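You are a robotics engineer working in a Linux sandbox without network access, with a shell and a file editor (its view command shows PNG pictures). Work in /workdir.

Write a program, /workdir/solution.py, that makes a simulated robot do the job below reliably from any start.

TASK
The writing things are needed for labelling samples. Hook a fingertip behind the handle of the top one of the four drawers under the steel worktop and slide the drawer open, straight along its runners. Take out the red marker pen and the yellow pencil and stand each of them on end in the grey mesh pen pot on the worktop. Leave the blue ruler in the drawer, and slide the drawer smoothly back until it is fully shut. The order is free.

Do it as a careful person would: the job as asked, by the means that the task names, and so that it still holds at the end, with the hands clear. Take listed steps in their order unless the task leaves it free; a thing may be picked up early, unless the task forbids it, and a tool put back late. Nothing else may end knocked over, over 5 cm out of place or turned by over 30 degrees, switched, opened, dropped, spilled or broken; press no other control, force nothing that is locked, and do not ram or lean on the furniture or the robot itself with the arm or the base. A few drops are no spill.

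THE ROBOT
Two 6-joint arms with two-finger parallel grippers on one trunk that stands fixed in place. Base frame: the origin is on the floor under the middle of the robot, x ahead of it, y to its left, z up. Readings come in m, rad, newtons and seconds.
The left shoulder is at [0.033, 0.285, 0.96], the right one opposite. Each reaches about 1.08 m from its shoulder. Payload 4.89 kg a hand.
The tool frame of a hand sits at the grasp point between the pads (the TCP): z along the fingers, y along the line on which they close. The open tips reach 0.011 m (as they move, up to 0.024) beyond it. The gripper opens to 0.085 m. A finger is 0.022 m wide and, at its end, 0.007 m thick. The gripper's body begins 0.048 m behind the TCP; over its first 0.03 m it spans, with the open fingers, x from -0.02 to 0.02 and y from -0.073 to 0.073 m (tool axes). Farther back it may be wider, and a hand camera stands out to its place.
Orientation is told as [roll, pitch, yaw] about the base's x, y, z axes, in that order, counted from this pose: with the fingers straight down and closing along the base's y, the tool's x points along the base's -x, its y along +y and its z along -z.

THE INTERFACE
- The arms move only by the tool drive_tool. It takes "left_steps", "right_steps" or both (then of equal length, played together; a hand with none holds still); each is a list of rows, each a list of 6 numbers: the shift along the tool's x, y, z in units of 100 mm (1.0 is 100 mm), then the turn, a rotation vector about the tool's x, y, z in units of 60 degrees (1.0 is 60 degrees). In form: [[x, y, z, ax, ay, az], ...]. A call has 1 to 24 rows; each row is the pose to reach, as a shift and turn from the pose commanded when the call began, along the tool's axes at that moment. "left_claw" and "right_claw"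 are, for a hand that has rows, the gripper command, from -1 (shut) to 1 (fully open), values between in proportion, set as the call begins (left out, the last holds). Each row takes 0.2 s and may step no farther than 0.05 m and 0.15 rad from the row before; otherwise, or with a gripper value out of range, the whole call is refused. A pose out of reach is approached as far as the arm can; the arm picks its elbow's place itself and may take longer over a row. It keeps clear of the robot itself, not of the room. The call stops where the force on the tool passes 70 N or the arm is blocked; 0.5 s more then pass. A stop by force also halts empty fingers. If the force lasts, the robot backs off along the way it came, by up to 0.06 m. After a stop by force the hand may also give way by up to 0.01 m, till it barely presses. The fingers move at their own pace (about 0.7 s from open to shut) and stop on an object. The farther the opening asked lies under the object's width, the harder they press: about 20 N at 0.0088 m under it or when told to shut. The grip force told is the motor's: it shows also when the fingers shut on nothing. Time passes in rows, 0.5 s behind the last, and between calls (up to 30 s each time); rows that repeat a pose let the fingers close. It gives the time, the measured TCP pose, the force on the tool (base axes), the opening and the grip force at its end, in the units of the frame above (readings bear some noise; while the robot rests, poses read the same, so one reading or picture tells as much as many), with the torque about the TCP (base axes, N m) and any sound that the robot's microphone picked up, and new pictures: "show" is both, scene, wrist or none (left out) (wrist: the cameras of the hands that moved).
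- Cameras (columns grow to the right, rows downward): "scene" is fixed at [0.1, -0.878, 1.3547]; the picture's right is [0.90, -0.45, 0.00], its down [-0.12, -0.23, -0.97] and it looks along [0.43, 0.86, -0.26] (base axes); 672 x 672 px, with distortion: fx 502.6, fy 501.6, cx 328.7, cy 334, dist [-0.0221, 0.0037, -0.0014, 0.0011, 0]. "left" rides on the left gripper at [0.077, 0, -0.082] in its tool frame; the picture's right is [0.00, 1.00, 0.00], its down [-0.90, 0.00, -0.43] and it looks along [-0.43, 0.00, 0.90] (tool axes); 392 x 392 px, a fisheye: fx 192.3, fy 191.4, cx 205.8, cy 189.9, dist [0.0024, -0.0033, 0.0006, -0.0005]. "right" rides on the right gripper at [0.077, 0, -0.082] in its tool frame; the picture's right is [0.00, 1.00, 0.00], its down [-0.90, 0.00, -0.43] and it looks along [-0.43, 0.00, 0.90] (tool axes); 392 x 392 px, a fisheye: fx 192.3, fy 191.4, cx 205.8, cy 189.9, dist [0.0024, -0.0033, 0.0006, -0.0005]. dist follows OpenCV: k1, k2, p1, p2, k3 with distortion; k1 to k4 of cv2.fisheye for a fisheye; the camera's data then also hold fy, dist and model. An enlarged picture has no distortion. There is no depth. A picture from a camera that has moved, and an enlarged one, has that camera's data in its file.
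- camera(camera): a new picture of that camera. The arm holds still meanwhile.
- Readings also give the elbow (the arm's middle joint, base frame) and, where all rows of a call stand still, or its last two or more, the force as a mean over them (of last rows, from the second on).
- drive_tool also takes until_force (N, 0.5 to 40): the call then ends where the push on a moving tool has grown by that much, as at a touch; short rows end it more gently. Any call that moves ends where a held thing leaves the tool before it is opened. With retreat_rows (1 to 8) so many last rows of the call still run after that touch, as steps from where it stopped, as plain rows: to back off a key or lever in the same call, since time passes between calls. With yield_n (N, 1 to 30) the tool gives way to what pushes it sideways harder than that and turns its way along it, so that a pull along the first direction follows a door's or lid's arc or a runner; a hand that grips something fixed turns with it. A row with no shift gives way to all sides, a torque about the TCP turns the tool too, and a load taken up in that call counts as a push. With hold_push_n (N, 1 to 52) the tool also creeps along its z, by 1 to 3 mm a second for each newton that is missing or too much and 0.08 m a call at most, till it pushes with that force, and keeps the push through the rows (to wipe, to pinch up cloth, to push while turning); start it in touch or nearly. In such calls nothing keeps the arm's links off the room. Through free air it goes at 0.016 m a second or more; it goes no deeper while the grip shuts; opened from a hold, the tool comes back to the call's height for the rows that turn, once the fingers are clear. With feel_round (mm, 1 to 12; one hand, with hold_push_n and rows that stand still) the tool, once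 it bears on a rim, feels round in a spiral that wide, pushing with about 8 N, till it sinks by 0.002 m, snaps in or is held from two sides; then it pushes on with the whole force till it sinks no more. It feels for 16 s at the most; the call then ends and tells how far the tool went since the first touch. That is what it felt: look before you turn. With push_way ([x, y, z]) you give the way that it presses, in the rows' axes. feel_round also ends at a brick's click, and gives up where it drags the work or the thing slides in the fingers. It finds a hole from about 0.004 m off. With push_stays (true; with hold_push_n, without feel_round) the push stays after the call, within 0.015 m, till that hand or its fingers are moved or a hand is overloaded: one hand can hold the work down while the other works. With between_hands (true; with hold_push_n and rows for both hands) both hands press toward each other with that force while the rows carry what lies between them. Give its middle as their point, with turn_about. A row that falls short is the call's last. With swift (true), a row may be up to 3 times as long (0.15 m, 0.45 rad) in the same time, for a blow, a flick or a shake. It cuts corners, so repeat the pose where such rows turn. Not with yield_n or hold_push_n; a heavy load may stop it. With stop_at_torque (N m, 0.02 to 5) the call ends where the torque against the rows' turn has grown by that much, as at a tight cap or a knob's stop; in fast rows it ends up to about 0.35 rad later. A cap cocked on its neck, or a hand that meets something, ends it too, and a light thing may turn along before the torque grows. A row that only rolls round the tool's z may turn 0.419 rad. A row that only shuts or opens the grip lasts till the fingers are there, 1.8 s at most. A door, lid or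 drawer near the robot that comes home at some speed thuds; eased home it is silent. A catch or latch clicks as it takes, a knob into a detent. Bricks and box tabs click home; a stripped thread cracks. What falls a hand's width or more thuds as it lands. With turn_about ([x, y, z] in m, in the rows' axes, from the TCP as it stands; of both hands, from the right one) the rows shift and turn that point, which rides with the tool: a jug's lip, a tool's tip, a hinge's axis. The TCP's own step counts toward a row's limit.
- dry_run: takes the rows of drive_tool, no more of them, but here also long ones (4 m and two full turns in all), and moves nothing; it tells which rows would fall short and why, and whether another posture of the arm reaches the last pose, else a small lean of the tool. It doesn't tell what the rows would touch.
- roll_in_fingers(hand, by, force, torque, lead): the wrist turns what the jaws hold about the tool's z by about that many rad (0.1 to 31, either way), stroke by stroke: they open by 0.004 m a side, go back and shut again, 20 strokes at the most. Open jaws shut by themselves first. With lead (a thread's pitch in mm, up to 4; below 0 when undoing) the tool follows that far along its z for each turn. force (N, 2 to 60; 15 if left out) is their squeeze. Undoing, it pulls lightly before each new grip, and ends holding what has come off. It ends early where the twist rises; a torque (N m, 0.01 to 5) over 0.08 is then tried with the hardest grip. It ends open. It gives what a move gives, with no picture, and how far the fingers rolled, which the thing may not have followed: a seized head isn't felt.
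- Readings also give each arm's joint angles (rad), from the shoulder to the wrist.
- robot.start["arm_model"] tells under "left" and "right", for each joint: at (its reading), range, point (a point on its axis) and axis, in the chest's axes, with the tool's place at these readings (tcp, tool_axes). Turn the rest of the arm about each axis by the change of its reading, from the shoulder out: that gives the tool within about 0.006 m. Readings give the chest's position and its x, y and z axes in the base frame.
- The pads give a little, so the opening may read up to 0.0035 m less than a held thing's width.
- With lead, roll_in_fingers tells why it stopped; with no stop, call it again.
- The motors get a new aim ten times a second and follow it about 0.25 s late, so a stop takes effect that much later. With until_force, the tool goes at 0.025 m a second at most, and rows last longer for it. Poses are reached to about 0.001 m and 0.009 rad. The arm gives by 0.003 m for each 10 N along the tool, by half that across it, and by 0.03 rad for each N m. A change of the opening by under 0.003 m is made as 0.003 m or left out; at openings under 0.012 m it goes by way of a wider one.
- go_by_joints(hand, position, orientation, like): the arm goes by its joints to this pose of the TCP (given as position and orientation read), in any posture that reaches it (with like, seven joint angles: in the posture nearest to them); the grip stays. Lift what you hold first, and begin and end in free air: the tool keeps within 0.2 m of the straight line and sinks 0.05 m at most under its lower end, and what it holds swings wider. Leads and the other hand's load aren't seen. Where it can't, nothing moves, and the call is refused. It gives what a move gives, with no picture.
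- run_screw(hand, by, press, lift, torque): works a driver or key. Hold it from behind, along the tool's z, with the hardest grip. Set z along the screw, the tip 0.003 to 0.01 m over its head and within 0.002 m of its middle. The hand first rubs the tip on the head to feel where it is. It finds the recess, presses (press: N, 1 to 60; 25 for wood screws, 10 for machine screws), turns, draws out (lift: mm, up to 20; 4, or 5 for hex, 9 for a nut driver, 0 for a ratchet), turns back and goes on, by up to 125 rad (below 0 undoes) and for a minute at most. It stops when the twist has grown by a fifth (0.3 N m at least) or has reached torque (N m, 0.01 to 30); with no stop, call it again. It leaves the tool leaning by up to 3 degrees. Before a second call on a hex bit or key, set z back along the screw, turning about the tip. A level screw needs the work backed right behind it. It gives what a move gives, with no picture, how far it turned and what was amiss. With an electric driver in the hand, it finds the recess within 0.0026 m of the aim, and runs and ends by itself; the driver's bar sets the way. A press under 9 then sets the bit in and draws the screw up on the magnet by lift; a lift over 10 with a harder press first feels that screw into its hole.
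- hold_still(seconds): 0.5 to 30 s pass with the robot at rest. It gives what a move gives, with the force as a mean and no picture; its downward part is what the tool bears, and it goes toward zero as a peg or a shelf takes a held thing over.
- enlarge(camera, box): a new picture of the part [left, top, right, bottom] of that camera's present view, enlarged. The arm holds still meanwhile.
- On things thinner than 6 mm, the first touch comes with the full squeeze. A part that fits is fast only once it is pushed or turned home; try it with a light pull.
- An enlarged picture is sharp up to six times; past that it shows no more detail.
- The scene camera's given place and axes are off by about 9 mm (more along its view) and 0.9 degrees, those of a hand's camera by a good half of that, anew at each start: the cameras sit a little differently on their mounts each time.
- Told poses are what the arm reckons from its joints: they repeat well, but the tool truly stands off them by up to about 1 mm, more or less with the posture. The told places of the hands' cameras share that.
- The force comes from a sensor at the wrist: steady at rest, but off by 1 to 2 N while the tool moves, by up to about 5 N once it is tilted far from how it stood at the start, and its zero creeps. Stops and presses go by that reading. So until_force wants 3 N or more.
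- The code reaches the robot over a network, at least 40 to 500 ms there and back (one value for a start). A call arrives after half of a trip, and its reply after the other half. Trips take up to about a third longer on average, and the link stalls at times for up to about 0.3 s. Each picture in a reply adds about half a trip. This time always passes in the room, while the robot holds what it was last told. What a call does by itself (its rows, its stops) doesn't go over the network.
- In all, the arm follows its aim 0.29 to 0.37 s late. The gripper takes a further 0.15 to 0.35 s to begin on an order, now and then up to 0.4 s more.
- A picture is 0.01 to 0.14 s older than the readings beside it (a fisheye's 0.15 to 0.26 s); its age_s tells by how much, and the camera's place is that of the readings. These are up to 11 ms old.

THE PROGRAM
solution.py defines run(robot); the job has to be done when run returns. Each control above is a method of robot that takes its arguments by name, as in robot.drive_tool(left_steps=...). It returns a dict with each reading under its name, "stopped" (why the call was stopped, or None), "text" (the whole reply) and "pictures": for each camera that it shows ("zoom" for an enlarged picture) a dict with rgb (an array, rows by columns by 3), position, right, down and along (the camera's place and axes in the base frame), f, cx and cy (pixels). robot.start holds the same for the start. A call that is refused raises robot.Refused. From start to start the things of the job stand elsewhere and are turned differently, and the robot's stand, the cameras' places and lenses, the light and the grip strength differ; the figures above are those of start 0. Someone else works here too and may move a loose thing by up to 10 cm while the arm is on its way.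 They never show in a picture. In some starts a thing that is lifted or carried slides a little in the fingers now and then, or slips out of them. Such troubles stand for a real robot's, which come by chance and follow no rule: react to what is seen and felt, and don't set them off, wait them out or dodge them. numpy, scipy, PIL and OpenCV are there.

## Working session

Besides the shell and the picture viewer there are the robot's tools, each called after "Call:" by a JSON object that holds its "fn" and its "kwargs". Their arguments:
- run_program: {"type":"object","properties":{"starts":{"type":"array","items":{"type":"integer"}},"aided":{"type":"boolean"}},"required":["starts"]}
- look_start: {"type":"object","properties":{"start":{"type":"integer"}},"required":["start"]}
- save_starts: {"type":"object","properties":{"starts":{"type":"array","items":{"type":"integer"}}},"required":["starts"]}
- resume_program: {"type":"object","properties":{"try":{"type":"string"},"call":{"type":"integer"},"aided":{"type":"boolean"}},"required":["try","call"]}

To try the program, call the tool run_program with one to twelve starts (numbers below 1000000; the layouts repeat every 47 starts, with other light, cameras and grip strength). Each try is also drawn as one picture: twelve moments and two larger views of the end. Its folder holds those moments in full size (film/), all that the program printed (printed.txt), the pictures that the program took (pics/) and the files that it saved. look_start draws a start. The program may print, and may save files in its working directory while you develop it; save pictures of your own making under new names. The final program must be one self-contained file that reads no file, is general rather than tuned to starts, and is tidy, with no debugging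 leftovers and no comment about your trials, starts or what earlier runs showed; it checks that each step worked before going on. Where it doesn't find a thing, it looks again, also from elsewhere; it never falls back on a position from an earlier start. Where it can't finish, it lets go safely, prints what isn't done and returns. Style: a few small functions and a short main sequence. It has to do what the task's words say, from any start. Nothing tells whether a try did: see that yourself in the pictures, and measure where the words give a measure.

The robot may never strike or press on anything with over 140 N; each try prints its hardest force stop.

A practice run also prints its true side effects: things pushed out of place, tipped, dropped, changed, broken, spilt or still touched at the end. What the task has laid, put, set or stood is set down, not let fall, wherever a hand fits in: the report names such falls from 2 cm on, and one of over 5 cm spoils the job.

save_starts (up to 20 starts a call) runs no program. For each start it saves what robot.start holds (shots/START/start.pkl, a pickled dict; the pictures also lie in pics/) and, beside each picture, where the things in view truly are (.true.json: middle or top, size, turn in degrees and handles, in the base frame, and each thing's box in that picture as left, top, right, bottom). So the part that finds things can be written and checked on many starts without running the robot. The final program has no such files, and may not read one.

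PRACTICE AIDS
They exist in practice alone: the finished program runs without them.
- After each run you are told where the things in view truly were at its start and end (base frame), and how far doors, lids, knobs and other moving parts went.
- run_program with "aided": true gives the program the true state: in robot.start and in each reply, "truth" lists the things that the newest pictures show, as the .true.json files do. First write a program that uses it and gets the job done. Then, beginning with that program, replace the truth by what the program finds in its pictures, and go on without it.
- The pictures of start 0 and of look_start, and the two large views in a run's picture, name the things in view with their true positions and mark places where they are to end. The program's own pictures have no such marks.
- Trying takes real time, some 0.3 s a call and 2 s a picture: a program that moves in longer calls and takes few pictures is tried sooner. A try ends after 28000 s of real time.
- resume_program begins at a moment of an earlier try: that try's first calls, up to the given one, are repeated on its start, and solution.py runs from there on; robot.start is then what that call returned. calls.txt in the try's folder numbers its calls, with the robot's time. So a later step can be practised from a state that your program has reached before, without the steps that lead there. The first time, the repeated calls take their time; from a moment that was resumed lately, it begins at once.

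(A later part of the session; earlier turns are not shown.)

View /workdir/runs/016_start41/film.png

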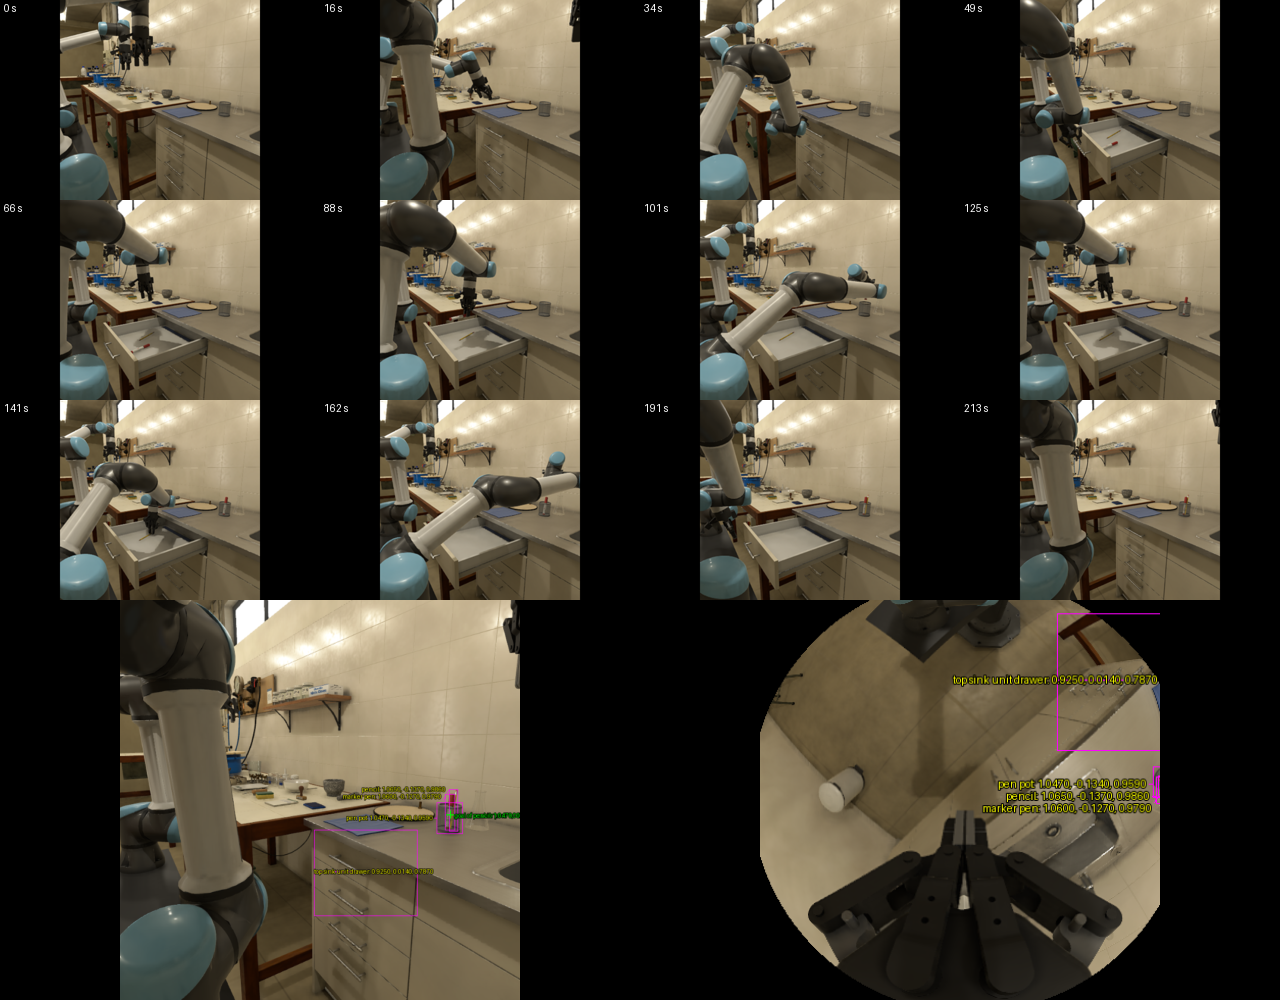

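Call:
{"fn": "run_program", "kwargs": {"starts": [43,44,45,46,47,48,49,50,51,53,54,55], "aided": true}}

```text
start 43: the program ran to its end; ended at 239 s after 86 calls; force stops 0; side effects: none; picture: runs/017_start43/film.png
truly, at the start (base frame, m): top sink unit drawer middle [0.975, 0.164, 0.787], slid to 0.0 (shut 0.0, open 0.475); pen pot middle [0.944, -0.07, 0.959], turned -70.0 degrees
truly, at the end (base frame, m): top sink unit drawer middle [0.975, 0.164, 0.787], slid to -0.0 (shut 0.0, open 0.475); marker pen middle [0.957, -0.08, 0.98], turned -29.0 degrees; pen pot middle [0.944, -0.07, 0.959], turned -70.0 degrees; pencil middle [0.959, -0.067, 0.985], turned 177.0 degrees
truly, parts that move: top sink unit drawer slides from 0 (shut) to 475 (open) mm: 0 at the start, 0 to 443.6 on the way, -0 at the end; second sink unit drawer slides from 0 (shut) to 475 (open) mm: 0 at the start, 0 to 0 on the way, 0 at the end; third sink unit drawer slides from 0 (shut) to 475 (open) mm: 0 at the start, 0 to 0 on the way, 0 at the end

start 44: the program ran to its end; ended at 222 s after 91 calls; force stops 0; side effects: none; picture: runs/017_start44/film.png
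truly, at the start (base frame, m): top sink unit drawer middle [0.925, 0.114, 0.787], slid to 0.0 (shut 0.0, open 0.475); pen pot middle [0.736, -0.238, 0.959], turned 128.0 degrees
truly, at the end (base frame, m): top sink unit drawer middle [0.925, 0.114, 0.787], slid to -0.0 (shut 0.0, open 0.475); marker pen middle [0.743, -0.254, 0.98], turned -48.0 degrees; pen pot middle [0.736, -0.238, 0.959], turned 129.0 degrees; pencil middle [0.754, -0.243, 0.987], turned 124.0 degrees
truly, parts that move: top sink unit drawer slides from 0 (shut) to 475 (open) mm: 0 at the start, 0 to 450.3 on the way, -0 at the end; second sink unit drawer slides from 0 (shut) to 475 (open) mm: 0 at the start, 0 to 0 on the way, 0 at the end; third sink unit drawer slides from 0 (shut) to 475 (open) mm: 0 at the start, 0 to 0 on the way, 0 at the end

start 45: the program ran to its end; ended at 228 s after 90 calls; force stops 0; side effects: none; picture: runs/017_start45/film.png
truly, at the start (base frame, m): top sink unit drawer middle [1.159, -0.149, 0.787], slid to 0.0 (shut 0.0, open 0.475); pen pot middle [0.957, -0.304, 0.959], turned -73.0 degrees
truly, at the end (base frame, m): top sink unit drawer middle [1.159, -0.149, 0.787], slid to -0.0 (shut 0.0, open 0.475); marker pen middle [0.964, -0.308, 0.975], turned 5.0 degrees; pen pot middle [0.958, -0.304, 0.959], turned -73.0 degrees; pencil middle [0.973, -0.295, 0.986], turned 3.0 degrees
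truly, parts that move: top sink unit drawer slides from 0 (shut) to 475 (open) mm: 0 at the start, 0 to 462.6 on the way, -0 at the end; second sink unit drawer slides from 0 (shut) to 475 (open) mm: 0 at the start, 0 to 0 on the way, 0 at the end; third sink unit drawer slides from 0 (shut) to 475 (open) mm: 0 at the start, 0 to 0 on the way, 0 at the end

start 46: the program ran to its end; ended at 187 s after 79 calls; force stops 0; side effects: none; picture: runs/017_start46/film.png
truly, at the start (base frame, m): top sink unit drawer middle [0.975, 0.064, 0.787], slid to 0.0 (shut 0.0, open 0.475); pen pot middle [0.969, -0.067, 0.959], turned 128.0 degrees
truly, at the end (base frame, m): top sink unit drawer middle [0.975, 0.064, 0.787], slid to -0.0 (shut 0.0, open 0.475); marker pen middle [0.981, -0.055, 0.979], turned -145.0 degrees; pen pot middle [0.969, -0.067, 0.959], turned 128.0 degrees; pencil middle [0.987, -0.07, 0.985], turned -157.0 degrees
truly, parts that move: top sink unit drawer slides from 0 (shut) to 475 (open) mm: 0 at the start, 0 to 439.5 on the way, -0 at the end; second sink unit drawer slides from 0 (shut) to 475 (open) mm: 0 at the start, 0 to 0 on the way, 0 at the end; third sink unit drawer slides from 0 (shut) to 475 (open) mm: 0 at the start, 0 to 0 on the way, 0 at the end

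start 47: the program ran to its end; ended at 207 s after 81 calls; force stops 0; side effects: none; picture: runs/017_start47/film.png
truly, at the start (base frame, m): top sink unit drawer middle [0.975, 0.164, 0.787], slid to 0.0 (shut 0.0, open 0.475); pen pot middle [1.041, -0.146, 0.959], turned -99.0 degrees
truly, at the end (base frame, m): top sink unit drawer middle [0.975, 0.164, 0.787], slid to -0.0 (shut 0.0, open 0.475); marker pen middle [1.056, -0.148, 0.98], turned -171.0 degrees; pen pot middle [1.041, -0.146, 0.959], turned -99.0 degrees; pencil middle [1.055, -0.137, 0.985], turned -168.0 degrees
truly, parts that move: top sink unit drawer slides from 0 (shut) to 475 (open) mm: 0 at the start, 0 to 440.3 on the way, -0 at the end; second sink unit drawer slides from 0 (shut) to 475 (open) mm: 0 at the start, 0 to 0 on the way, 0 at the end; third sink unit drawer slides from 0 (shut) to 475 (open) mm: 0 at the start, 0 to 0 on the way, 0 at the end; tap spout turns from 0 (shut) to 60 (open) degrees: 0 at the start, 0 to 0 on the way, 0 at the end

start 48: the program ran to its end; ended at 238 s after 87 calls; force stops 0; side effects: none; picture: runs/017_start48/film.png
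truly, at the start (base frame, m): top sink unit drawer middle [1.025, 0.114, 0.787], slid to 0.0 (shut 0.0, open 0.475); pen pot middle [0.88, -0.184, 0.959], turned 129.0 degrees
truly, at the end (base frame, m): top sink unit drawer middle [1.025, 0.114, 0.787], slid to -0.0 (shut 0.0, open 0.475); marker pen middle [0.889, -0.198, 0.98], turned -47.0 degrees; pen pot middle [0.88, -0.184, 0.959], turned 129.0 degrees; pencil middle [0.9, -0.187, 0.987], turned 134.0 degrees
truly, parts that move: top sink unit drawer slides from 0 (shut) to 475 (open) mm: 0 at the start, 0 to 460.9 on the way, -0 at the end; second sink unit drawer slides from 0 (shut) to 475 (open) mm: 0 at the start, 0 to 0 on the way, 0 at the end; third sink unit drawer slides from 0 (shut) to 475 (open) mm: 0 at the start, 0 to 0 on the way, 0 at the end

start 49: the program ran to its end; ended at 179 s after 78 calls; force stops 0; side effects: none; picture: runs/017_start49/film.png
truly, at the start (base frame, m): top sink unit drawer middle [0.876, -0.714, 0.787], slid to 0.0 (shut 0.0, open 0.475); pen pot middle [0.744, -0.756, 0.959], turned -132.0 degrees
truly, at the end (base frame, m): top sink unit drawer middle [0.876, -0.714, 0.787], slid to -0.0 (shut 0.0, open 0.475); marker pen middle [0.756, -0.767, 0.979], turned 148.0 degrees; pen pot middle [0.744, -0.757, 0.959], turned -132.0 degrees; pencil middle [0.762, -0.757, 0.986], turned -27.0 degrees
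truly, parts that move: top sink unit drawer slides from 0 (shut) to 475 (open) mm: 0 at the start, 0 to 465.1 on the way, -0 at the end; second sink unit drawer slides from 0 (shut) to 475 (open) mm: 0 at the start, 0 to 0 on the way, 0 at the end; third sink unit drawer slides from 0 (shut) to 475 (open) mm: 0 at the start, 0 to 0 on the way, 0 at the end

start 50: the program ran to its end; ended at 183 s after 79 calls; force stops 0; side effects: none; picture: runs/017_start50/film.png
truly, at the start (base frame, m): top sink unit drawer middle [1.125, 0.114, 0.787], slid to 0.0 (shut 0.0, open 0.475); pen pot middle [1.05, -0.163, 0.959], turned 86.0 degrees
truly, at the end (base frame, m): top sink unit drawer middle [1.125, 0.114, 0.787], slid to -0.0 (shut 0.0, open 0.475); marker pen middle [1.066, -0.161, 0.98], turned 12.0 degrees; pen pot middle [1.051, -0.163, 0.959], turned 86.0 degrees; pencil middle [1.064, -0.148, 0.988], turned 12.0 degrees
truly, parts that move: top sink unit drawer slides from 0 (shut) to 475 (open) mm: 0 at the start, 0 to 462.5 on the way, -0 at the end; second sink unit drawer slides from 0 (shut) to 475 (open) mm: 0 at the start, 0 to 0 on the way, 0 at the end; third sink unit drawer slides from 0 (shut) to 475 (open) mm: 0 at the start, 0 to 0 on the way, 0 at the end

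start 51: the program ran to its end; ended at 217 s after 79 calls; force stops 0; side effects: none; picture: runs/017_start51/film.png
truly, at the start (base frame, m): top sink unit drawer middle [1.018, -0.149, 0.787], slid to 0.0 (shut 0.0, open 0.475); pen pot middle [0.721, -0.259, 0.959], turned 75.0 degrees
truly, at the end (base frame, m): top sink unit drawer middle [1.018, -0.149, 0.787], slid to -0.0 (shut 0.0, open 0.475); marker pen middle [0.732, -0.271, 0.98], turned -41.0 degrees; pen pot middle [0.721, -0.259, 0.959], turned 75.0 degrees; pencil middle [0.724, -0.276, 0.986], turned -59.0 degrees; tap spout middle [0.706, -0.779, 1.182], turned to 0.0 degrees (shut 0.0, open 60.0)
truly, parts that move: top sink unit drawer slides from 0 (shut) to 475 (open) mm: 0 at the start, 0 to 462 on the way, -0 at the end; tap spout turns from 0 (shut) to 60 (open) degrees: 0 at the start, 0 to 0 on the way, 0 at the end; second sink unit drawer slides from 0 (shut) to 475 (open) mm: 0 at the start, 0 to 0 on the way, 0 at the end; third sink unit drawer slides from 0 (shut) to 475 (open) mm: 0 at the start, 0 to 0 on the way, 0 at the end

start 53: the program ran to its end; ended at 218 s after 84 calls; force stops 0; side effects: none; picture: runs/017_start53/film.png
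truly, at the start (base frame, m): top sink unit drawer middle [1.088, -0.149, 0.787], slid to 0.0 (shut 0.0, open 0.475); pen pot middle [0.796, -0.321, 0.959], turned 36.0 degrees
truly, at the end (base frame, m): top sink unit drawer middle [1.088, -0.149, 0.787], slid to -0.0 (shut 0.0, open 0.475); marker pen middle [0.811, -0.321, 0.979], turned 7.0 degrees; pen pot middle [0.797, -0.321, 0.959], turned 36.0 degrees; pencil middle [0.811, -0.332, 0.986], turned -9.0 degrees; tap spout middle [0.776, -0.779, 1.182], turned to 0.0 degrees (shut 0.0, open 60.0)
truly, parts that move: top sink unit drawer slides from 0 (shut) to 475 (open) mm: 0 at the start, 0 to 462.7 on the way, -0 at the end; tap spout turns from 0 (shut) to 60 (open) degrees: 0 at the start, 0 to 0 on the way, 0 at the end; second sink unit drawer slides from 0 (shut) to 475 (open) mm: 0 at the start, 0 to 0 on the way, 0 at the end; third sink unit drawer slides from 0 (shut) to 475 (open) mm: 0 at the start, 0 to 0 on the way, 0 at the end

start 54: the program ran to its end; ended at 198 s after 83 calls; force stops 0; side effects: none; picture: runs/017_start54/film.png
truly, at the start (base frame, m): top sink unit drawer middle [0.975, 0.064, 0.787], slid to 0.0 (shut 0.0, open 0.475); pen pot middle [0.956, -0.228, 0.959], turned 130.0 degrees
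truly, at the end (base frame, m): top sink unit drawer middle [0.975, 0.064, 0.787], slid to -0.0 (shut 0.0, open 0.475); marker pen middle [0.972, -0.225, 0.979], turned -165.0 degrees; pen pot middle [0.956, -0.228, 0.959], turned 130.0 degrees; pencil middle [0.968, -0.215, 0.986], turned -163.0 degrees
truly, parts that move: top sink unit drawer slides from 0 (shut) to 475 (open) mm: 0 at the start, 0 to 441.9 on the way, -0 at the end; second sink unit drawer slides from 0 (shut) to 475 (open) mm: 0 at the start, 0 to 0 on the way, 0 at the end; third sink unit drawer slides from 0 (shut) to 475 (open) mm: 0 at the start, 0 to 0 on the way, 0 at the end; tap spout turns from 0 (shut) to 60 (open) degrees: 0 at the start, 0 to 0 on the way, 0 at the end

start 55: the program ran to its end; ended at 235 s after 85 calls; force stops 0; side effects: none; picture: runs/017_start55/film.png
truly, at the start (base frame, m): top sink unit drawer middle [0.975, -0.036, 0.787], slid to 0.0 (shut 0.0, open 0.475); pen pot middle [0.994, -0.141, 0.959], turned -60.0 degrees
truly, at the end (base frame, m): top sink unit drawer middle [0.975, -0.036, 0.787], slid to -0.0 (shut 0.0, open 0.475); marker pen middle [1.01, -0.139, 0.98], turned -172.0 degrees; pen pot middle [0.994, -0.141, 0.959], turned -60.0 degrees; pencil middle [1.007, -0.129, 0.985], turned -165.0 degrees
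truly, parts that move: top sink unit drawer slides from 0 (shut) to 475 (open) mm: 0 at the start, 0 to 445.1 on the way, -0 at the end; second sink unit drawer slides from 0 (shut) to 475 (open) mm: 0 at the start, 0 to 0 on the way, 0 at the end; third sink unit drawer slides from 0 (shut) to 475 (open) mm: 0 at the start, 0 to 0 on the way, 0 at the end
```

```bash
cd /workdir; python3 dev/summ.py '017_*' | cut -c1-600
```

```text
017_start43 n=86 t=239.2 takeM standM takeP standP pen_in_potP-err23@79 | cabinet=0.78 pot=0.85 pen=0.85 hand=0.79 inpot=0.82 | 
017_start44 n=91 t=222.3 takeM standM takeP standP pen_in_potP-err21@81 | cabinet=0.85 pot=0.77 pen=0.88 hand=0.81 inpot=0.76 | 
017_start45 n=90 t=227.8 takeM standM takeP standP pen_in_potP-err20@82 | cabinet=0.86 pot=0.89 pen=0.88 hand=0.74 inpot=0.83 | 
017_start46 n=79 t=187.2 takeM standM takeP standP | cabinet=0.86 pot=0.86 pen=0.86 hand=0.92 inpot=0.79 | 
017_start47 n=81 t=206.8 takeM standM takeP standP pen_in_potP-err13@73 | cabinet=0.84 pot=0.83 pen=0.84 hand=0.94 inpot=0.70 | 
017_start48 n=87 t=238.2 takeM standM takeP standP | cabinet=0.83 pot=0.82 pen=0.86 hand=0.80 inpot=0.82 | 
017_start49 n=78 t=179.0 takeM standM takeP standP pen_in_potP-err19@72 | cabinet=0.83 pot=0.86 pen=0.87 hand=0.91 inpot=0.77 | 
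017_start50 n=79 t=183.4 takeM standM takeP standP | cabinet=0.82 pot=0.89 pen=0.87 hand=0.78 inpot=0.74 | 
017_start51 n=79 t=216.6 takeM standM takeP standP pen_in_potP-err20@73 | cabinet=0.85 pot=0.86 pen=0.87 hand=0.80 inpot=0.84 | 
017_start53 n=84 t=218.1 takeM standM takeP standP pen_in_potP-err11@76 | cabinet=0.82 pot=0.85 pen=0.86 hand=0.77 inpot=0.83 | 
017_start54 n=83 t=197.5 takeM standM takeP standP | cabinet=0.81 pot=0.83 pen=0.87 hand=0.95 inpot=0.75 | 
017_start55 n=85 t=235.2 takeM standM takeP standP | cabinet=0.85 pot=0.93 pen=0.86 hand=0.92 inpot=0.79 | 
```

```bash
cd /workdir; cat dev/mk.sh; wc -l dev/p*.py; cat dev/p1_base.py
```

```text
cd /workdir; cat dev/p1_base.py dev/p2_see.py dev/p3_steps.py $( [ "$1" = final ] || echo dev/p9_log.py ) > solution.py; python3 -c "import ast;ast.parse(open('solution.py').read())"; wc -l solution.py
  325 dev/p1_base.py
  190 dev/p2_see.py
  403 dev/p3_steps.py
    7 dev/p7_resume.py
   14 dev/p8_truth.py
   67 dev/p9_log.py
 1006 total
"""Open the top drawer, stand the marker and the pencil in the pen pot, and shut the drawer.

Poses are 4 x 4 matrices in the base frame, paths are stacks of them. Places on the furniture are
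given in the cabinet's frame: inward from the shut handle's middle, to the left, and up from the floor.
"""
import itertools
from collections import namedtuple

import cv2
import numpy as np
from scipy import ndimage
from scipy.spatial.transform import Rotation

UP = np.array([0.0, 0.0, 1.0])

# Sizes of the furniture and the things (m).
WORKTOP_Z, FLOOR_Z, BAR_Z = 0.910, 0.767, 0.805
BAR_RADIUS, BAR_PITCH, TRAVEL = 0.006, 0.1455, 0.465
WALL, FRONT, BACK = 0.231, 0.072, 0.545
POT_RADIUS, POT_HEIGHT, POT_FLOOR = 0.040, 0.098, 0.003

# A pen is gripped `grip` from an end, with the jaws `jaws` apart and the hand at one of the `pitches`, and is stood
# at about `lean` (degrees). It stands out in the `tint`; its colours are spans (from, to, redness, yellowness).
Pen = namedtuple("Pen", "name length radius grip jaws pitches lean tint colours")
RED, YELLOW = (1, -1, 0), (0, 1, -1)
MARKER = Pen("red marker", 0.135, 0.009, 0.018, 0.036, (-10, 0, 8, 15, 25, 35), 12, RED,
             [(0, 0.007, 1.1, 0), (0.088, 0.135, 0.7, 0)])
PENCIL = Pen("yellow pencil", 0.172, 0.004, 0.036, 0.024, (-10, 0, 8, 15, 25), 5, YELLOW,
             [(0, 0.009, 0.25, 0), (0.023, 0.160, 0.1, 0.5), (0.160, 0.170, 0.1, 0.12)])

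# Sizes of the robot (m).
OPEN, BEAM_X = 0.085, 0.160
UPPER_ARM, FOREARM, SIDESTEP, WRIST, HAND = 0.425, 0.392, 0.134, 0.100, 0.242
CAMERA = np.array([0.077, 0.0, -0.082])
# Boxes that the left arm keeps out of: the robot's beam, and the right shoulder, upper arm and hand at rest.
OWN_PARTS = np.array([[(-0.12, -0.55, 0), (BEAM_X, 0.55, 0.80)], [(-0.2, -0.8, 0), (0.14, -0.22, 1.1)],
                      [(-0.2, -0.8, 0), (0.21, -0.33, 1.5)], [(0, -0.9, 1.3), (0.55, -0.5, 1.8)]])


class Trouble(Exception):
    """A step that could not be done."""


# ---------------------------------------------------------------- geometry

def unit(vector):
    return vector / np.linalg.norm(vector, axis=-1, keepdims=True)


def grid(*ranges):
    return np.stack(np.meshgrid(*ranges, indexing="ij"), -1)


def best_of(options, pick=min):
    """The choice with the best mark among (mark, choice) pairs, or None."""
    return pick(options, key=lambda option: option[0], default=(0, None))[1]


def turn(axis, degrees):
    return Rotation.from_rotvec(np.radians(degrees) * np.asarray(axis, float)).as_matrix()


def make_pose(position, z, x):
    """The pose whose fingers point along z, with the camera's side of the hand toward x."""
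    z = unit(np.asarray(z, float))
    y = unit(np.cross(z, x))
    pose = np.eye(4)
    pose[:3] = np.c_[np.cross(y, z), y, z, position]
    return pose


def shifted(pose, by):
    pose = pose.copy()
    pose[:3, 3] += by
    return pose


def backed(pose, distance):
    return shifted(pose, -distance * pose[:3, 2])


def carried(pose, points):
    """Points of the tool's frame in the base frame."""
    return points @ np.swapaxes(pose[..., :3, :3], -1, -2) + pose[..., None, :3, 3]


def in_tool(pose, points):
    """Points of the base frame in the tool's frame."""
    return carried(np.linalg.inv(pose), points)


def mirrored(pen):
    """The same pen, told from its other end."""
    return pen._replace(colours=[(pen.length - end, pen.length - start, *tint) for start, end, *tint in pen.colours])


def pitch_of(held):
    """The angle (degrees) by which a held pen points out of the tool's x toward its z."""
    along = held[1] - held[0]
    return np.degrees(np.arctan2(along[2], along[0]))


def path_through(poses, step=0.035, swing=0.12):
    """Straight pieces through the poses, cut into short steps."""
    path = [poses[0]]
    for start, end in zip(poses, poses[1:]):
        shift = end[:3, 3] - start[:3, 3]
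        spin = Rotation.from_matrix(end[:3, :3] @ start[:3, :3].T).as_rotvec()
        count = int(np.ceil(max(np.linalg.norm(shift) / step, np.linalg.norm(spin) / swing, 1)))
        for part in np.arange(1, count + 1) / count:
            path.append(shifted(start, part * shift))
            path[-1][:3, :3] = Rotation.from_rotvec(part * spin).as_matrix() @ start[:3, :3]


def fingertip(gap):
    """How far the fingertips reach beyond the TCP at this opening."""
    return np.sqrt(0.0575 ** 2 - (gap / 2 - 0.0055) ** 2) - 0.033


def hand_balls(gap):
    """The hand as balls (x, y, z, radius) in the tool's frame; the first four are the fingertips."""
    half, tip = gap / 2, fingertip(gap)
    finger = [(0.007, half + 0.0035, tip - 0.004, 0.004), (0.006, half + 0.009, tip - 0.030, 0.006),
              (0.008, half + 0.025, tip - 0.051, 0.008), (0.010, half / 2 + 0.041, -0.048, 0.009),
              (0.010, 0.055 + 0.08 * gap, -0.066 - 0.15 * gap, 0.011)]
    balls = [(i * x, j * y, z, r) for x, y, z, r in finger for i in (-1, 1) for j in (-1, 1)]
    balls += [(0, 0, -z, 0.041) for z in (0.10, 0.135, 0.17, 0.205)]
    balls += [(0, 0, -HAND, 0.05), (0.083, 0, -0.096, 0.024), (-0.048, 0, -0.115, 0.022)]
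    return np.array(balls)


def box_distance(points, boxes):
    """Distance from each point to the nearest box (low corner, high corner); below zero inside."""
    out = np.maximum(boxes[:, 0] - points[..., None, :], points[..., None, :] - boxes[:, 1])
    return (np.linalg.norm(np.maximum(out, 0), axis=-1) + np.minimum(out.max(-1), 0)).min(-1)


# ---------------------------------------------------------------- the room

class Room:
    """Where the cabinet and the pot stand, how far the drawer is out and how high the pot is filled."""

    def __init__(self, handle, yaw):
        self.origin, self.yaw, self.axes = np.r_[handle, 0.0], yaw, turn(UP, np.degrees(yaw))
        self.inward, self.left = self.axes[:, 0], self.axes[:, 1]
        self.opening, self.pot, self.pot_top = 0.0, None, POT_HEIGHT

    def to_base(self, points):
        return self.origin + np.asarray(points, float) @ self.axes.T

    def to_cabinet(self, points):
        return (points - self.origin) @ self.axes

    def drawer_middle(self):
        return self.to_base([(FRONT - self.opening) / 2, 0, FLOOR_Z])

    def obstacles(self, drawer=True, pot=True):
        out = self.opening
        boxes = [[(-0.001, -3, 0.88), (0.7, 0.32, WORKTOP_Z)],      # worktop
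                 [(0.039, -3, 0), (0.7, -0.25, 0.9)], [(0.039, 0.25, 0), (0.7, 0.32, 0.9)],
                 [(-0.006, -3, 0), (0.7, 0.32, 0.72)],              # doors and lower drawers
                 [(-0.27, 0.33, 0), (0.7, 3, 0.93)], [(0, 0.40, 0), (0.7, 3, 1.05)],  # next table
                 [(0.47, -3, 0), (0.7, 3, 1.12)], [(0.58, -3, 0), (0.7, 3, 3)],       # flask, wall
                 [(0.35, -0.74, 0), (0.7, -0.58, 1.30)], [(0.1, -3, 0), (0.7, -0.95, 1.5)]]  # tap, oven
        if drawer:
            boxes += [[(0.039 - out, -0.29, 0.72), (0.057 - out, 0.29, 0.876)],
                      [(0.057 - out, -0.25, 0.72), (FRONT - out, 0.25, 0.846)],
                      [(0.057 - out, WALL, 0.72), (0.7, 0.25, 0.846)],
                      [(0.057 - out, -0.25, 0.72), (0.7, -WALL, 0.846)],
                      [(0.057 - out, -0.25, 0.72), (0.7, 0.25, FLOOR_Z)],
                      [(-0.006 - out, -0.1, 0.79), (0.04 - out, 0.1, 0.811)]]
        if pot and self.pot is not None:
            middle, half = self.to_cabinet(self.pot), max(POT_RADIUS, 0.4 * self.pot_top)
            boxes += [[middle - (half, half, 0), middle + (half, half, self.pot_top)]]
        return np.array(boxes, float)


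# ---------------------------------------------------------------- the arms

class Arm:
    """One arm: its model, for planning, and its moves and pictures."""

    def __init__(self, robot, side):
        self.robot, self.side, self.reply = robot, side, robot.start
        self.sign = 1 if side == "left" else -1
        self.shoulder = np.array([0.06, 0.42 * self.sign, 0.96])
        self.rest = make_pose([0.44, 0.61 * self.sign, 1.33], -UP, [-1, -self.sign, 0])
        self.pose, self.gap = self.measured(), OPEN
        self.mount = mount_error(robot.start["pictures"][side], self.pose)

    def reading(self, name):
        return np.array(self.reply[f"{self.side}_{name}"])

    def measured(self):
        axes = Rotation.from_euler("xyz", self.reading("orientation")).as_matrix()
        return make_pose(self.reading("position"), -axes[:, 2], -axes[:, 0])

    def wrist(self, position, z):
        """The wrist's centre, the normal of the arm's plane and the wrist's middle axis."""
        centre = position - HAND * z
        x, y = (centre - self.shoulder)[:, :2].T
        heading = np.arctan2(y, x) + self.sign * np.arcsin(np.minimum(SIDESTEP / np.hypot(x, y), 1))
        normal = np.c_[-np.sin(heading), np.cos(heading), 0 * x]
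        return centre, normal, unit(np.cross(z, normal))

    def roll(self, path):
        """Angle of the last joint."""
        axis = self.wrist(path[:, :3, 3], path[:, :3, 2])[2]
        return np.arctan2((axis * path[:, :3, 1]).sum(1), -(axis * path[:, :3, 0]).sum(1))

    def assess(self, room, path, gap, load=None, **leave_out):
        """The least room (m) round the arm and its load along a path, and the least slack of its joints (rad)."""
        centre, normal, axis = self.wrist(path[:, :3, 3], path[:, :3, 2])
        knee = centre - WRIST * axis
        end = knee + self.sign * SIDESTEP * normal
        span = np.linalg.norm(end - self.shoulder, axis=1, keepdims=True)
        bend = np.arccos(np.clip((span ** 2 - UPPER_ARM ** 2 - FOREARM ** 2) / (2 * UPPER_ARM * FOREARM), -1, 1))
        lift = np.arctan2(FOREARM * np.sin(bend), UPPER_ARM + FOREARM * np.cos(bend))
        line = (end - self.shoulder) / span
        elbow = self.shoulder + UPPER_ARM * (np.cos(lift) * line + np.sin(lift) * np.cross(line, normal))
        roll = np.unwrap(self.roll(path))
        twist = np.arccos(np.abs((path[:, :3, 2] * normal).sum(1)))
        slack = min(bend.min() - 0.2, 2.72 - bend.max(), 2.98 - np.abs(roll).max(), twist.min() - 0.35)

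        balls = hand_balls(gap) if load is None else np.vstack([load, hand_balls(gap)])
        points = carried(path, balls[:, :3])
        points[:, :4 if load is None else 4 + len(load), 2] += 0.012  # these may touch what lies under them
        links = np.stack([knee, (knee + end) / 2] + [end + k * (elbow - end) for k in (0, 0.25, 0.5, 1)], 1)
        points, radii = np.hstack([points, links]), np.r_[balls[:, 3], [0.052] * links.shape[1]]
        distance = np.minimum(box_distance(room.to_cabinet(points), room.obstacles(**leave_out)),
                              box_distance(points * (1, self.sign, 1), OWN_PARTS))
        return (distance - radii).min(), slack

    def sweep(self, start, end):
        """A straight path on which the last joint turns evenly, and so keeps within its range."""
        ends = np.array([start, end])
        rolls = self.roll(ends)
        part = np.linspace(0, 1, len(path_through(ends)) + int(abs(rolls[1] - rolls[0]) / 0.5))[:, None]
        position, z = (start[:3, k] + part * (end[:3, k] - start[:3, k]) for k in (3, 2))
        axis, roll = self.wrist(position, unit(z))[2], rolls[0] + part * (rolls[1] - rolls[0])
        x = np.cross(axis, unit(z)) * np.sin(roll) - axis * np.cos(roll)
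        return np.array([make_pose(*each) for each in zip(position, z, x)])

    def route(self, room, goal, gap, load=None):
        """A clear path to a pose in free air, direct or by way of higher poses; else None."""
        here, there = (self.assess(room, pose[None], gap, load)[0] for pose in (self.pose, goal))
        lifts = sorted(itertools.product((0, 0.03, 0.07, 0.12, 0.2), repeat=2), key=sum)
        for wanted, (first, last) in itertools.product((0.025, 0.01), lifts):
            middle = self.sweep(shifted(self.pose, first * UP), shifted(goal, last * UP))
            path = path_through([self.pose, *middle, goal])
            clearance, slack = self.assess(room, path, gap, load)
            if clearance > min(wanted, here - 0.002, max(there - 0.002, 0)) and slack > -0.05:
                return path
        return None

    def move(self, poses, gap=None, step=0.035, **options):
        """Drive through the poses; False if the move ended early."""
        path = path_through([self.pose, *poses], step)[1:]
        if gap is not None:
            self.gap, options[f"{self.side}_claw"] = gap, float(2 * gap / OPEN - 1)
        for part in np.array_split(path, int(np.ceil(len(path) / 24))):
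            steps = np.linalg.inv(self.pose) @ part
            rows = np.c_[steps[:, :3, 3] * 10, Rotation.from_matrix(steps[:, :3, :3]).as_rotvec(degrees=True) / 60]
            self.reply = self.robot.drive_tool(**{f"{self.side}_steps": rows.tolist()}, **options)
            self.pose = self.measured()
            if self.reply["stopped"] or np.linalg.norm(self.pose[:3, 3] - part[-1, :3, 3]) > 0.01:
                return False
        return True

    def travel(self, room, goal, load=None, gap=None):
        path = self.route(room, goal, self.gap if gap is None else gap, load)
        return path is not None and self.move(path[1:], gap, step=0.045)

    def feel(self, pose, force=3, step=0.002):
        """Creep toward the pose till something is touched."""
        self.move([pose], step=step, until_force=force)

    def jaws(self, gap):
        self.move([self.pose] * 5, gap)

    def holds(self):
        return self.gap == 0 and self.reading("finger_gap") > 0.0025

    def picture(self):
        """A picture from this hand's camera, taken at rest."""
        self.reply = self.robot.hold_still(seconds=0.5)
        return self.corrected(self.robot.camera(camera=self.side))

    def corrected(self, reply):
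        picture = reply["pictures"][self.side]
        return dict(picture, position=picture["position"] + self.pose[:3, :3] @ self.mount)


def take_turn(arms, arm, room):
    """Send the other arm to its rest, out of this one's way."""
    for other in arms:
        if other is not arm and not np.allclose(other.pose, other.rest, atol=0.02):
            if not other.travel(room, other.rest):
                raise Trouble(f"the {other.side} arm could not get out of the way")


def view_pose(target, heading, slope, distance):
    """The pose from which the hand's camera sees the target, clear of the fingers."""
    sideways = np.cross(UP, heading)
    sight = turn(sideways, slope) @ heading
    z = turn(sideways, 8) @ sight
    pose = make_pose(target - distance * sight, z, np.cross(sideways, z))
    return shifted(pose, -pose[:3, :3] @ CAMERA)


def look_at(arms, room, target, slopes, distance, swivel=0):
    """A picture of the target by whichever hand can get there, or None."""
    heading = turn(UP, swivel) @ room.inward
    busy_first = sorted(arms, key=lambda arm: np.allclose(arm.pose, arm.rest, atol=0.02))
    for slope, arm in itertools.product(slopes, busy_first):
        pose = view_pose(target, heading, slope, distance)
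        clearance, slack = arm.assess(room, pose[None], OPEN)
        if clearance > 0.02 and slack > 0.15 and arm.route(room, pose, OPEN) is not None:
            take_turn(arms, arm, room)
            if arm.travel(room, pose, gap=OPEN):
                return arm.picture()
    return None
```

```bash
cd /workdir; cat dev/p2_see.py
```

```text
# ---------------------------------------------------------------- seeing

def project(picture, points):
    """Pixels (column, row) at which a hand's fisheye shows points of the base frame."""
    x, y, z = ((points - picture["position"]) @ picture[axis] for axis in ("right", "down", "along"))
    radius = np.hypot(x, y) + 1e-9
    angle = np.arctan2(radius, z)
    scale = angle * np.polyval([*picture["dist"][::-1], 1], angle ** 2) / radius
    return picture["cx"] + picture["f"] * scale * x, picture["cy"] + picture["fy"] * scale * y


def sampler(picture, *mixes, blur=0.6):
    """A function that gives, for points of the base frame, these mixes of the log red, green and blue seen there."""
    light = np.log(cv2.GaussianBlur(picture["rgb"].astype(np.float32), (0, 0), blur) + 25)
    images = [light @ np.array(mix, np.float32) for mix in mixes]

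    def sample(points):
        pixels = project(picture, points)[::-1]
        values = [ndimage.map_coordinates(image, pixels, order=1, mode="nearest") for image in images]
        return np.stack(values, -1) if len(mixes) > 1 else values[0]
    return sample


def best_offset(score, reach, counts):
    """The offset with the highest score, and that score, from grids that narrow round the best so far."""
    best, reach = np.zeros(len(reach)), np.array(reach, float)
    for count in counts:
        trials = best + grid(*[np.linspace(-each, each, count) for each in reach]).reshape(-1, len(reach))
        scores = score(trials)
        best, reach = trials[np.argmax(scores)], reach * 2.5 / (count - 1)
    return best, scores.max()


def mount_error(picture, pose):
    """How far the hand's camera sits off its told place (tool axes), from the outline of the open pads."""
    light = sampler(picture, (1, 0, 0))
    outline, outward = [], []
    for side in (-1, 1):
        for start, end, normal, count in (((0.011, 0.0436, 0.011), (0.011, 0.0476, 0.011), (0, 0, 1), 5),
                                          ((0.008, 0.0426, 0.011), (-0.008, 0.0426, 0.011), (0, -0.7, 0.7), 12),
                                          ((-0.011, 0.0426, 0.007), (-0.011, 0.0426, -0.022), (0, -1, 0), 12)):
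            outline.extend(np.linspace(start, end, count) * (1, side, 1))
            outward.extend(np.tile(normal, (count, 1)) * (1, side, 1) * 0.0007)

    def contrast(shifts):
        inner, outer = (light(carried(pose, outline + k * np.array(outward) - shifts[:, None])) for k in (-1, 1))
        return np.tanh(outer - inner).mean(1)
    return best_offset(contrast, [0.012] * 3, (25, 9, 9))[0]


def find_cabinet(pictures, cell=0.005):
    """A rough Room, from the place where four bright bars lie one under the other; else None."""
    places = grid(np.arange(0.25, 1.35, cell), np.arange(-1.0, 0.8, cell), [0.0])[:, :, 0]
    levels = [[sampler(picture, (0, 0, 1))(places + (BAR_Z - k * BAR_PITCH) * UP) for picture in pictures]
              for k in range(4)]
    window = grid(np.arange(-35, 36), np.arange(-35, 36)) * cell
    options = []
    for yaw in np.radians(np.arange(-90, 90, 3)):
        inward = np.array([np.cos(yaw), np.sin(yaw)])
        line, along = np.exp(-(window @ inward / 0.008) ** 2 / 2), np.abs(window @ [-inward[1], inward[0]])
        bar, beyond = line * (along < 0.1), line * (np.abs(along - 0.1425) < 0.0275)
        kernel = bar / bar.sum() - beyond / beyond.sum()
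        score = 1
        for views in levels:
            ridge = 0
            for view in views:
                beside = [cv2.warpAffine(view, np.c_[np.eye(2), k * inward[::-1] / cell], view.shape[::-1],
                                         borderMode=cv2.BORDER_REPLICATE) for k in (-0.012, 0.012)]
                ridge = ridge + np.clip(view - np.maximum(*beside), 0, 0.2)
            score = score * (np.maximum(cv2.filter2D(ridge, -1, kernel), 0) + 0.01)
        options.append((score.max() ** 0.25, Room(places.reshape(-1, 3)[score.argmax(), :2], yaw)))
    return best_of([option for option in options if option[0] > 0.03], max)


def fit_cabinet(picture, room):
    """The exact Room, from the worktop's front edge and the ends of the top handle; None if they aren't there."""
    light = sampler(picture, (0.5, 0.5, 0))

    def edge(trials):
        places = np.linspace(-0.3, 0.25, 56)
        line = room.to_base(np.stack(np.broadcast_arrays(trials[:, :1] - trials[:, 1:] * places, places, WORKTOP_Z), -1))
        line -= 0.0015 * room.inward
        return np.tanh(3 * (light(line + 0.002 * room.inward) - light(line - 0.003 * UP))).mean(1)
    (depth, yaw), sharpness = best_offset(edge, [0.035, 0.16], (41, 11, 11))
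    room = Room(room.to_base([depth, 0, 0])[:2], room.yaw + yaw)

    def bar(trials):
        places = np.arange(-0.129, 0.13, 0.002)
        line = room.to_base(np.stack(np.broadcast_arrays(trials[:, :1] / 10, trials[:, 1:] + places, BAR_Z), -1))
        across = 0.005 * unit(np.cross(line - picture["position"], room.left))
        ridge = np.clip(light(line) - (light(line + across) + light(line - across)) / 2, 0, 0.15) / 0.15
        return ridge @ np.where(np.abs(places) < 0.1, 0.01, -0.01)
    (_, aside), match = best_offset(bar, [0.04, 0.04], (21, 11))
    return Room(room.to_base([0, aside, 0])[:2], room.yaw) if sharpness > 0.4 and match > 0.35 else None


def find_pot(picture, around, reach):
    """The middle of the pot's base within reach of a place, from its grey base, wall and rim; else None."""
    distance = np.linalg.norm(picture["position"] - around - POT_HEIGHT / 2 * UP)
    grey = sampler(picture, (-4.5, 0, 4.15), blur=max(0.6, 0.2 / distance))
    ring = np.array([turn(UP, degrees)[:, 0] for degrees in range(0, 360, 15)])
    heights = np.tile(np.linspace(0.02, 0.08, 6), 2)[:, None] * UP

    def outline(offsets):
        base = (around * (1, 1, 0) + np.c_[offsets, np.full(len(offsets), WORKTOP_Z)])[:, None]
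        sides = unit(np.cross(base - picture["position"], UP)) * np.repeat([1, -1], 6)[:, None]
        rim = base + (POT_HEIGHT - 0.003) * UP + 0.039 * ring
        off_rim = 0.007 * unit(np.cross(rim - picture["position"], np.cross(UP, ring)))
        contrasts = [grey(base + 0.003 * UP + 0.037 * ring) - grey(base + 0.003 * UP + 0.047 * ring),
                     grey(base + heights + 0.036 * sides) - grey(base + heights + 0.044 * sides),
                     grey(rim) - (grey(rim + off_rim) + grey(rim - off_rim)) / 2]
        return np.cbrt(np.prod([np.maximum(np.tanh(10 * each).mean(1), 0.01) for each in contrasts], 0))
    offset, score = best_offset(outline, [reach] * 2, (int(reach / 0.0025) + 1, 11))
    return np.r_[around[:2] + offset, WORKTOP_Z] if score > 0.55 else None


def mesh_in_view(picture, pot):
    """Whether a picture from right beside the pot shows its mesh, both to the left and to the right."""
    light = np.log(picture["rgb"].mean(2) + 25)
    grain = ndimage.gaussian_filter(np.abs(ndimage.gaussian_filter(light, 0.8) - ndimage.gaussian_filter(light, 2.5)), 2)
    near = POT_RADIUS * unit((picture["position"] - pot) * (1, 1, 0))
    strips = [pot + turn(UP, degrees) @ near + np.outer(np.linspace(0.05, 0.08, 10), UP) for degrees in (-45, 45)]
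    return np.median(ndimage.map_coordinates(grain, project(picture, np.array(strips))[::-1], order=1), 1).min() > 0.016


def fit_pen(picture, pen, ends_for, reach, counts, hidden=-0.014, doubt=lambda offsets: 0):
    """Of the ends that ends_for makes of offsets, those that match the pen's colours best, and the match (0 to 1)."""
    tints = sampler(picture, RED, YELLOW)
    stations = np.linspace(hidden, pen.length + 0.014, 81)
    pattern = sum(np.outer((start < stations) & (stations < end), tint) for start, end, *tint in pen.colours)

    def match(offsets):
        ends = ends_for(offsets)
        along = unit(ends[:, 1:] - ends[:, :1])
        axis = ends[:, :1] + stations[:, None] * along
        across = unit(np.cross(along, axis - picture["position"]))
        on, beside = (tints(axis + k * across) + tints(axis - k * across) for k in (0.6 * pen.radius, pen.radius + 0.005))
        seen = (on - beside).reshape(len(ends), -1) / 2
        return seen @ unit(pattern.ravel()) / np.sqrt((seen ** 2).sum(1) + 1) - doubt(offsets)
    offset, score = best_offset(match, reach, counts)
    return score, ends_for(offset[None])[0]


def find_pen(picture, room, pen, level):
    """The ends of the pen, if it lies on the drawer's floor or on the worktop, as the level says; else None."""
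    corners = [(FRONT - room.opening, -WALL), (0.15, WALL)] if level < BAR_Z else [(0, -0.5), (0.55, 0.3)]
    places = room.to_base(grid(*np.linspace(*corners, 200).T, [level + pen.radius])[:, :, 0])
    tint = sampler(picture, pen.tint)(places)
    tint -= ndimage.median_filter(tint, 21)
    blobs, count = ndimage.label(tint > 0.1)
    strongest = 1 + np.argsort(-ndimage.sum(tint, blobs, np.arange(1, count + 1)))[:4]
    fits = []
    for blob, shift, way in itertools.product(strongest, (-0.035, 0.035), (0, np.pi)):
        middle = places[blobs == blob].mean(0)
        x, y, _ = np.linalg.svd(places[blobs == blob] - middle, full_matrices=False)[2][0]

        def lying(offsets):
            yaw = np.arctan2(y, x) + way + offsets[:, 2]
            along = np.c_[np.cos(yaw), np.sin(yaw), 0 * yaw]
            centre = middle + (shift + offsets[:, :1]) * along + offsets[:, 1:2] * np.cross(UP, along)
            return centre[:, None] + along[:, None] * [[-pen.length / 2], [pen.length / 2]]
        fits.append(fit_pen(picture, pen, lying, [0.035, 0.003, 0.15], (11, 7, 7)))
    return best_of([fit for fit in fits if fit[0] > 0.6], max)


def pen_in_hand(picture, pose, pen, gripped):
    """The ends (tool's frame) of the held pen, which may have swung down or slid out since it was gripped; else None."""
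    pad = gripped[0] + pen.grip * unit(gripped[1] - gripped[0])

    def moved(offsets):
        pitch = np.radians(pitch_of(gripped) + np.abs(offsets[:, 0]))
        along = np.c_[np.cos(pitch), 0 * pitch, np.sin(pitch)][:, None]
        spans = np.abs(offsets[:, 1, None, None]) + np.array([[-pen.grip], [pen.length - pen.grip]])
        return carried(pose, pad * (1, 0, 1) + offsets[:, 2, None, None] * np.array([0, 1, 0]) + spans * along)
    score, ends = fit_pen(picture, pen, moved, [105, 0.03, 0.002], (23, 9, 7), hidden=pen.grip + 0.016,
                          doubt=lambda offsets: np.abs(offsets) @ (0.001, 3.5, 0))
    return in_tool(pose, ends) if score > 0.55 else None


def pen_in_pot(picture, pen, pot):
    """The ends of the pen, if it stands on the pot's floor and rises through its mouth; else None."""
    def standing(offsets):
        across = offsets.reshape(-1, 2, 2)
        across = across / np.maximum(1, np.linalg.norm(across, axis=2, keepdims=True) / (POT_RADIUS - pen.radius))
        foot, mouth = (pot + np.c_[across[:, k], np.full(len(across), z)] for k, z in enumerate((POT_FLOOR, POT_HEIGHT)))
        return np.stack([foot, foot + pen.length * unit(mouth - foot)], 1)
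    fits = [fit_pen(picture, way, standing, [0.035] * 4, (9, 5, 5)) for way in (pen, mirrored(pen))]
    return best_of([fit for fit in fits if fit[0] > 0.45], max)
```

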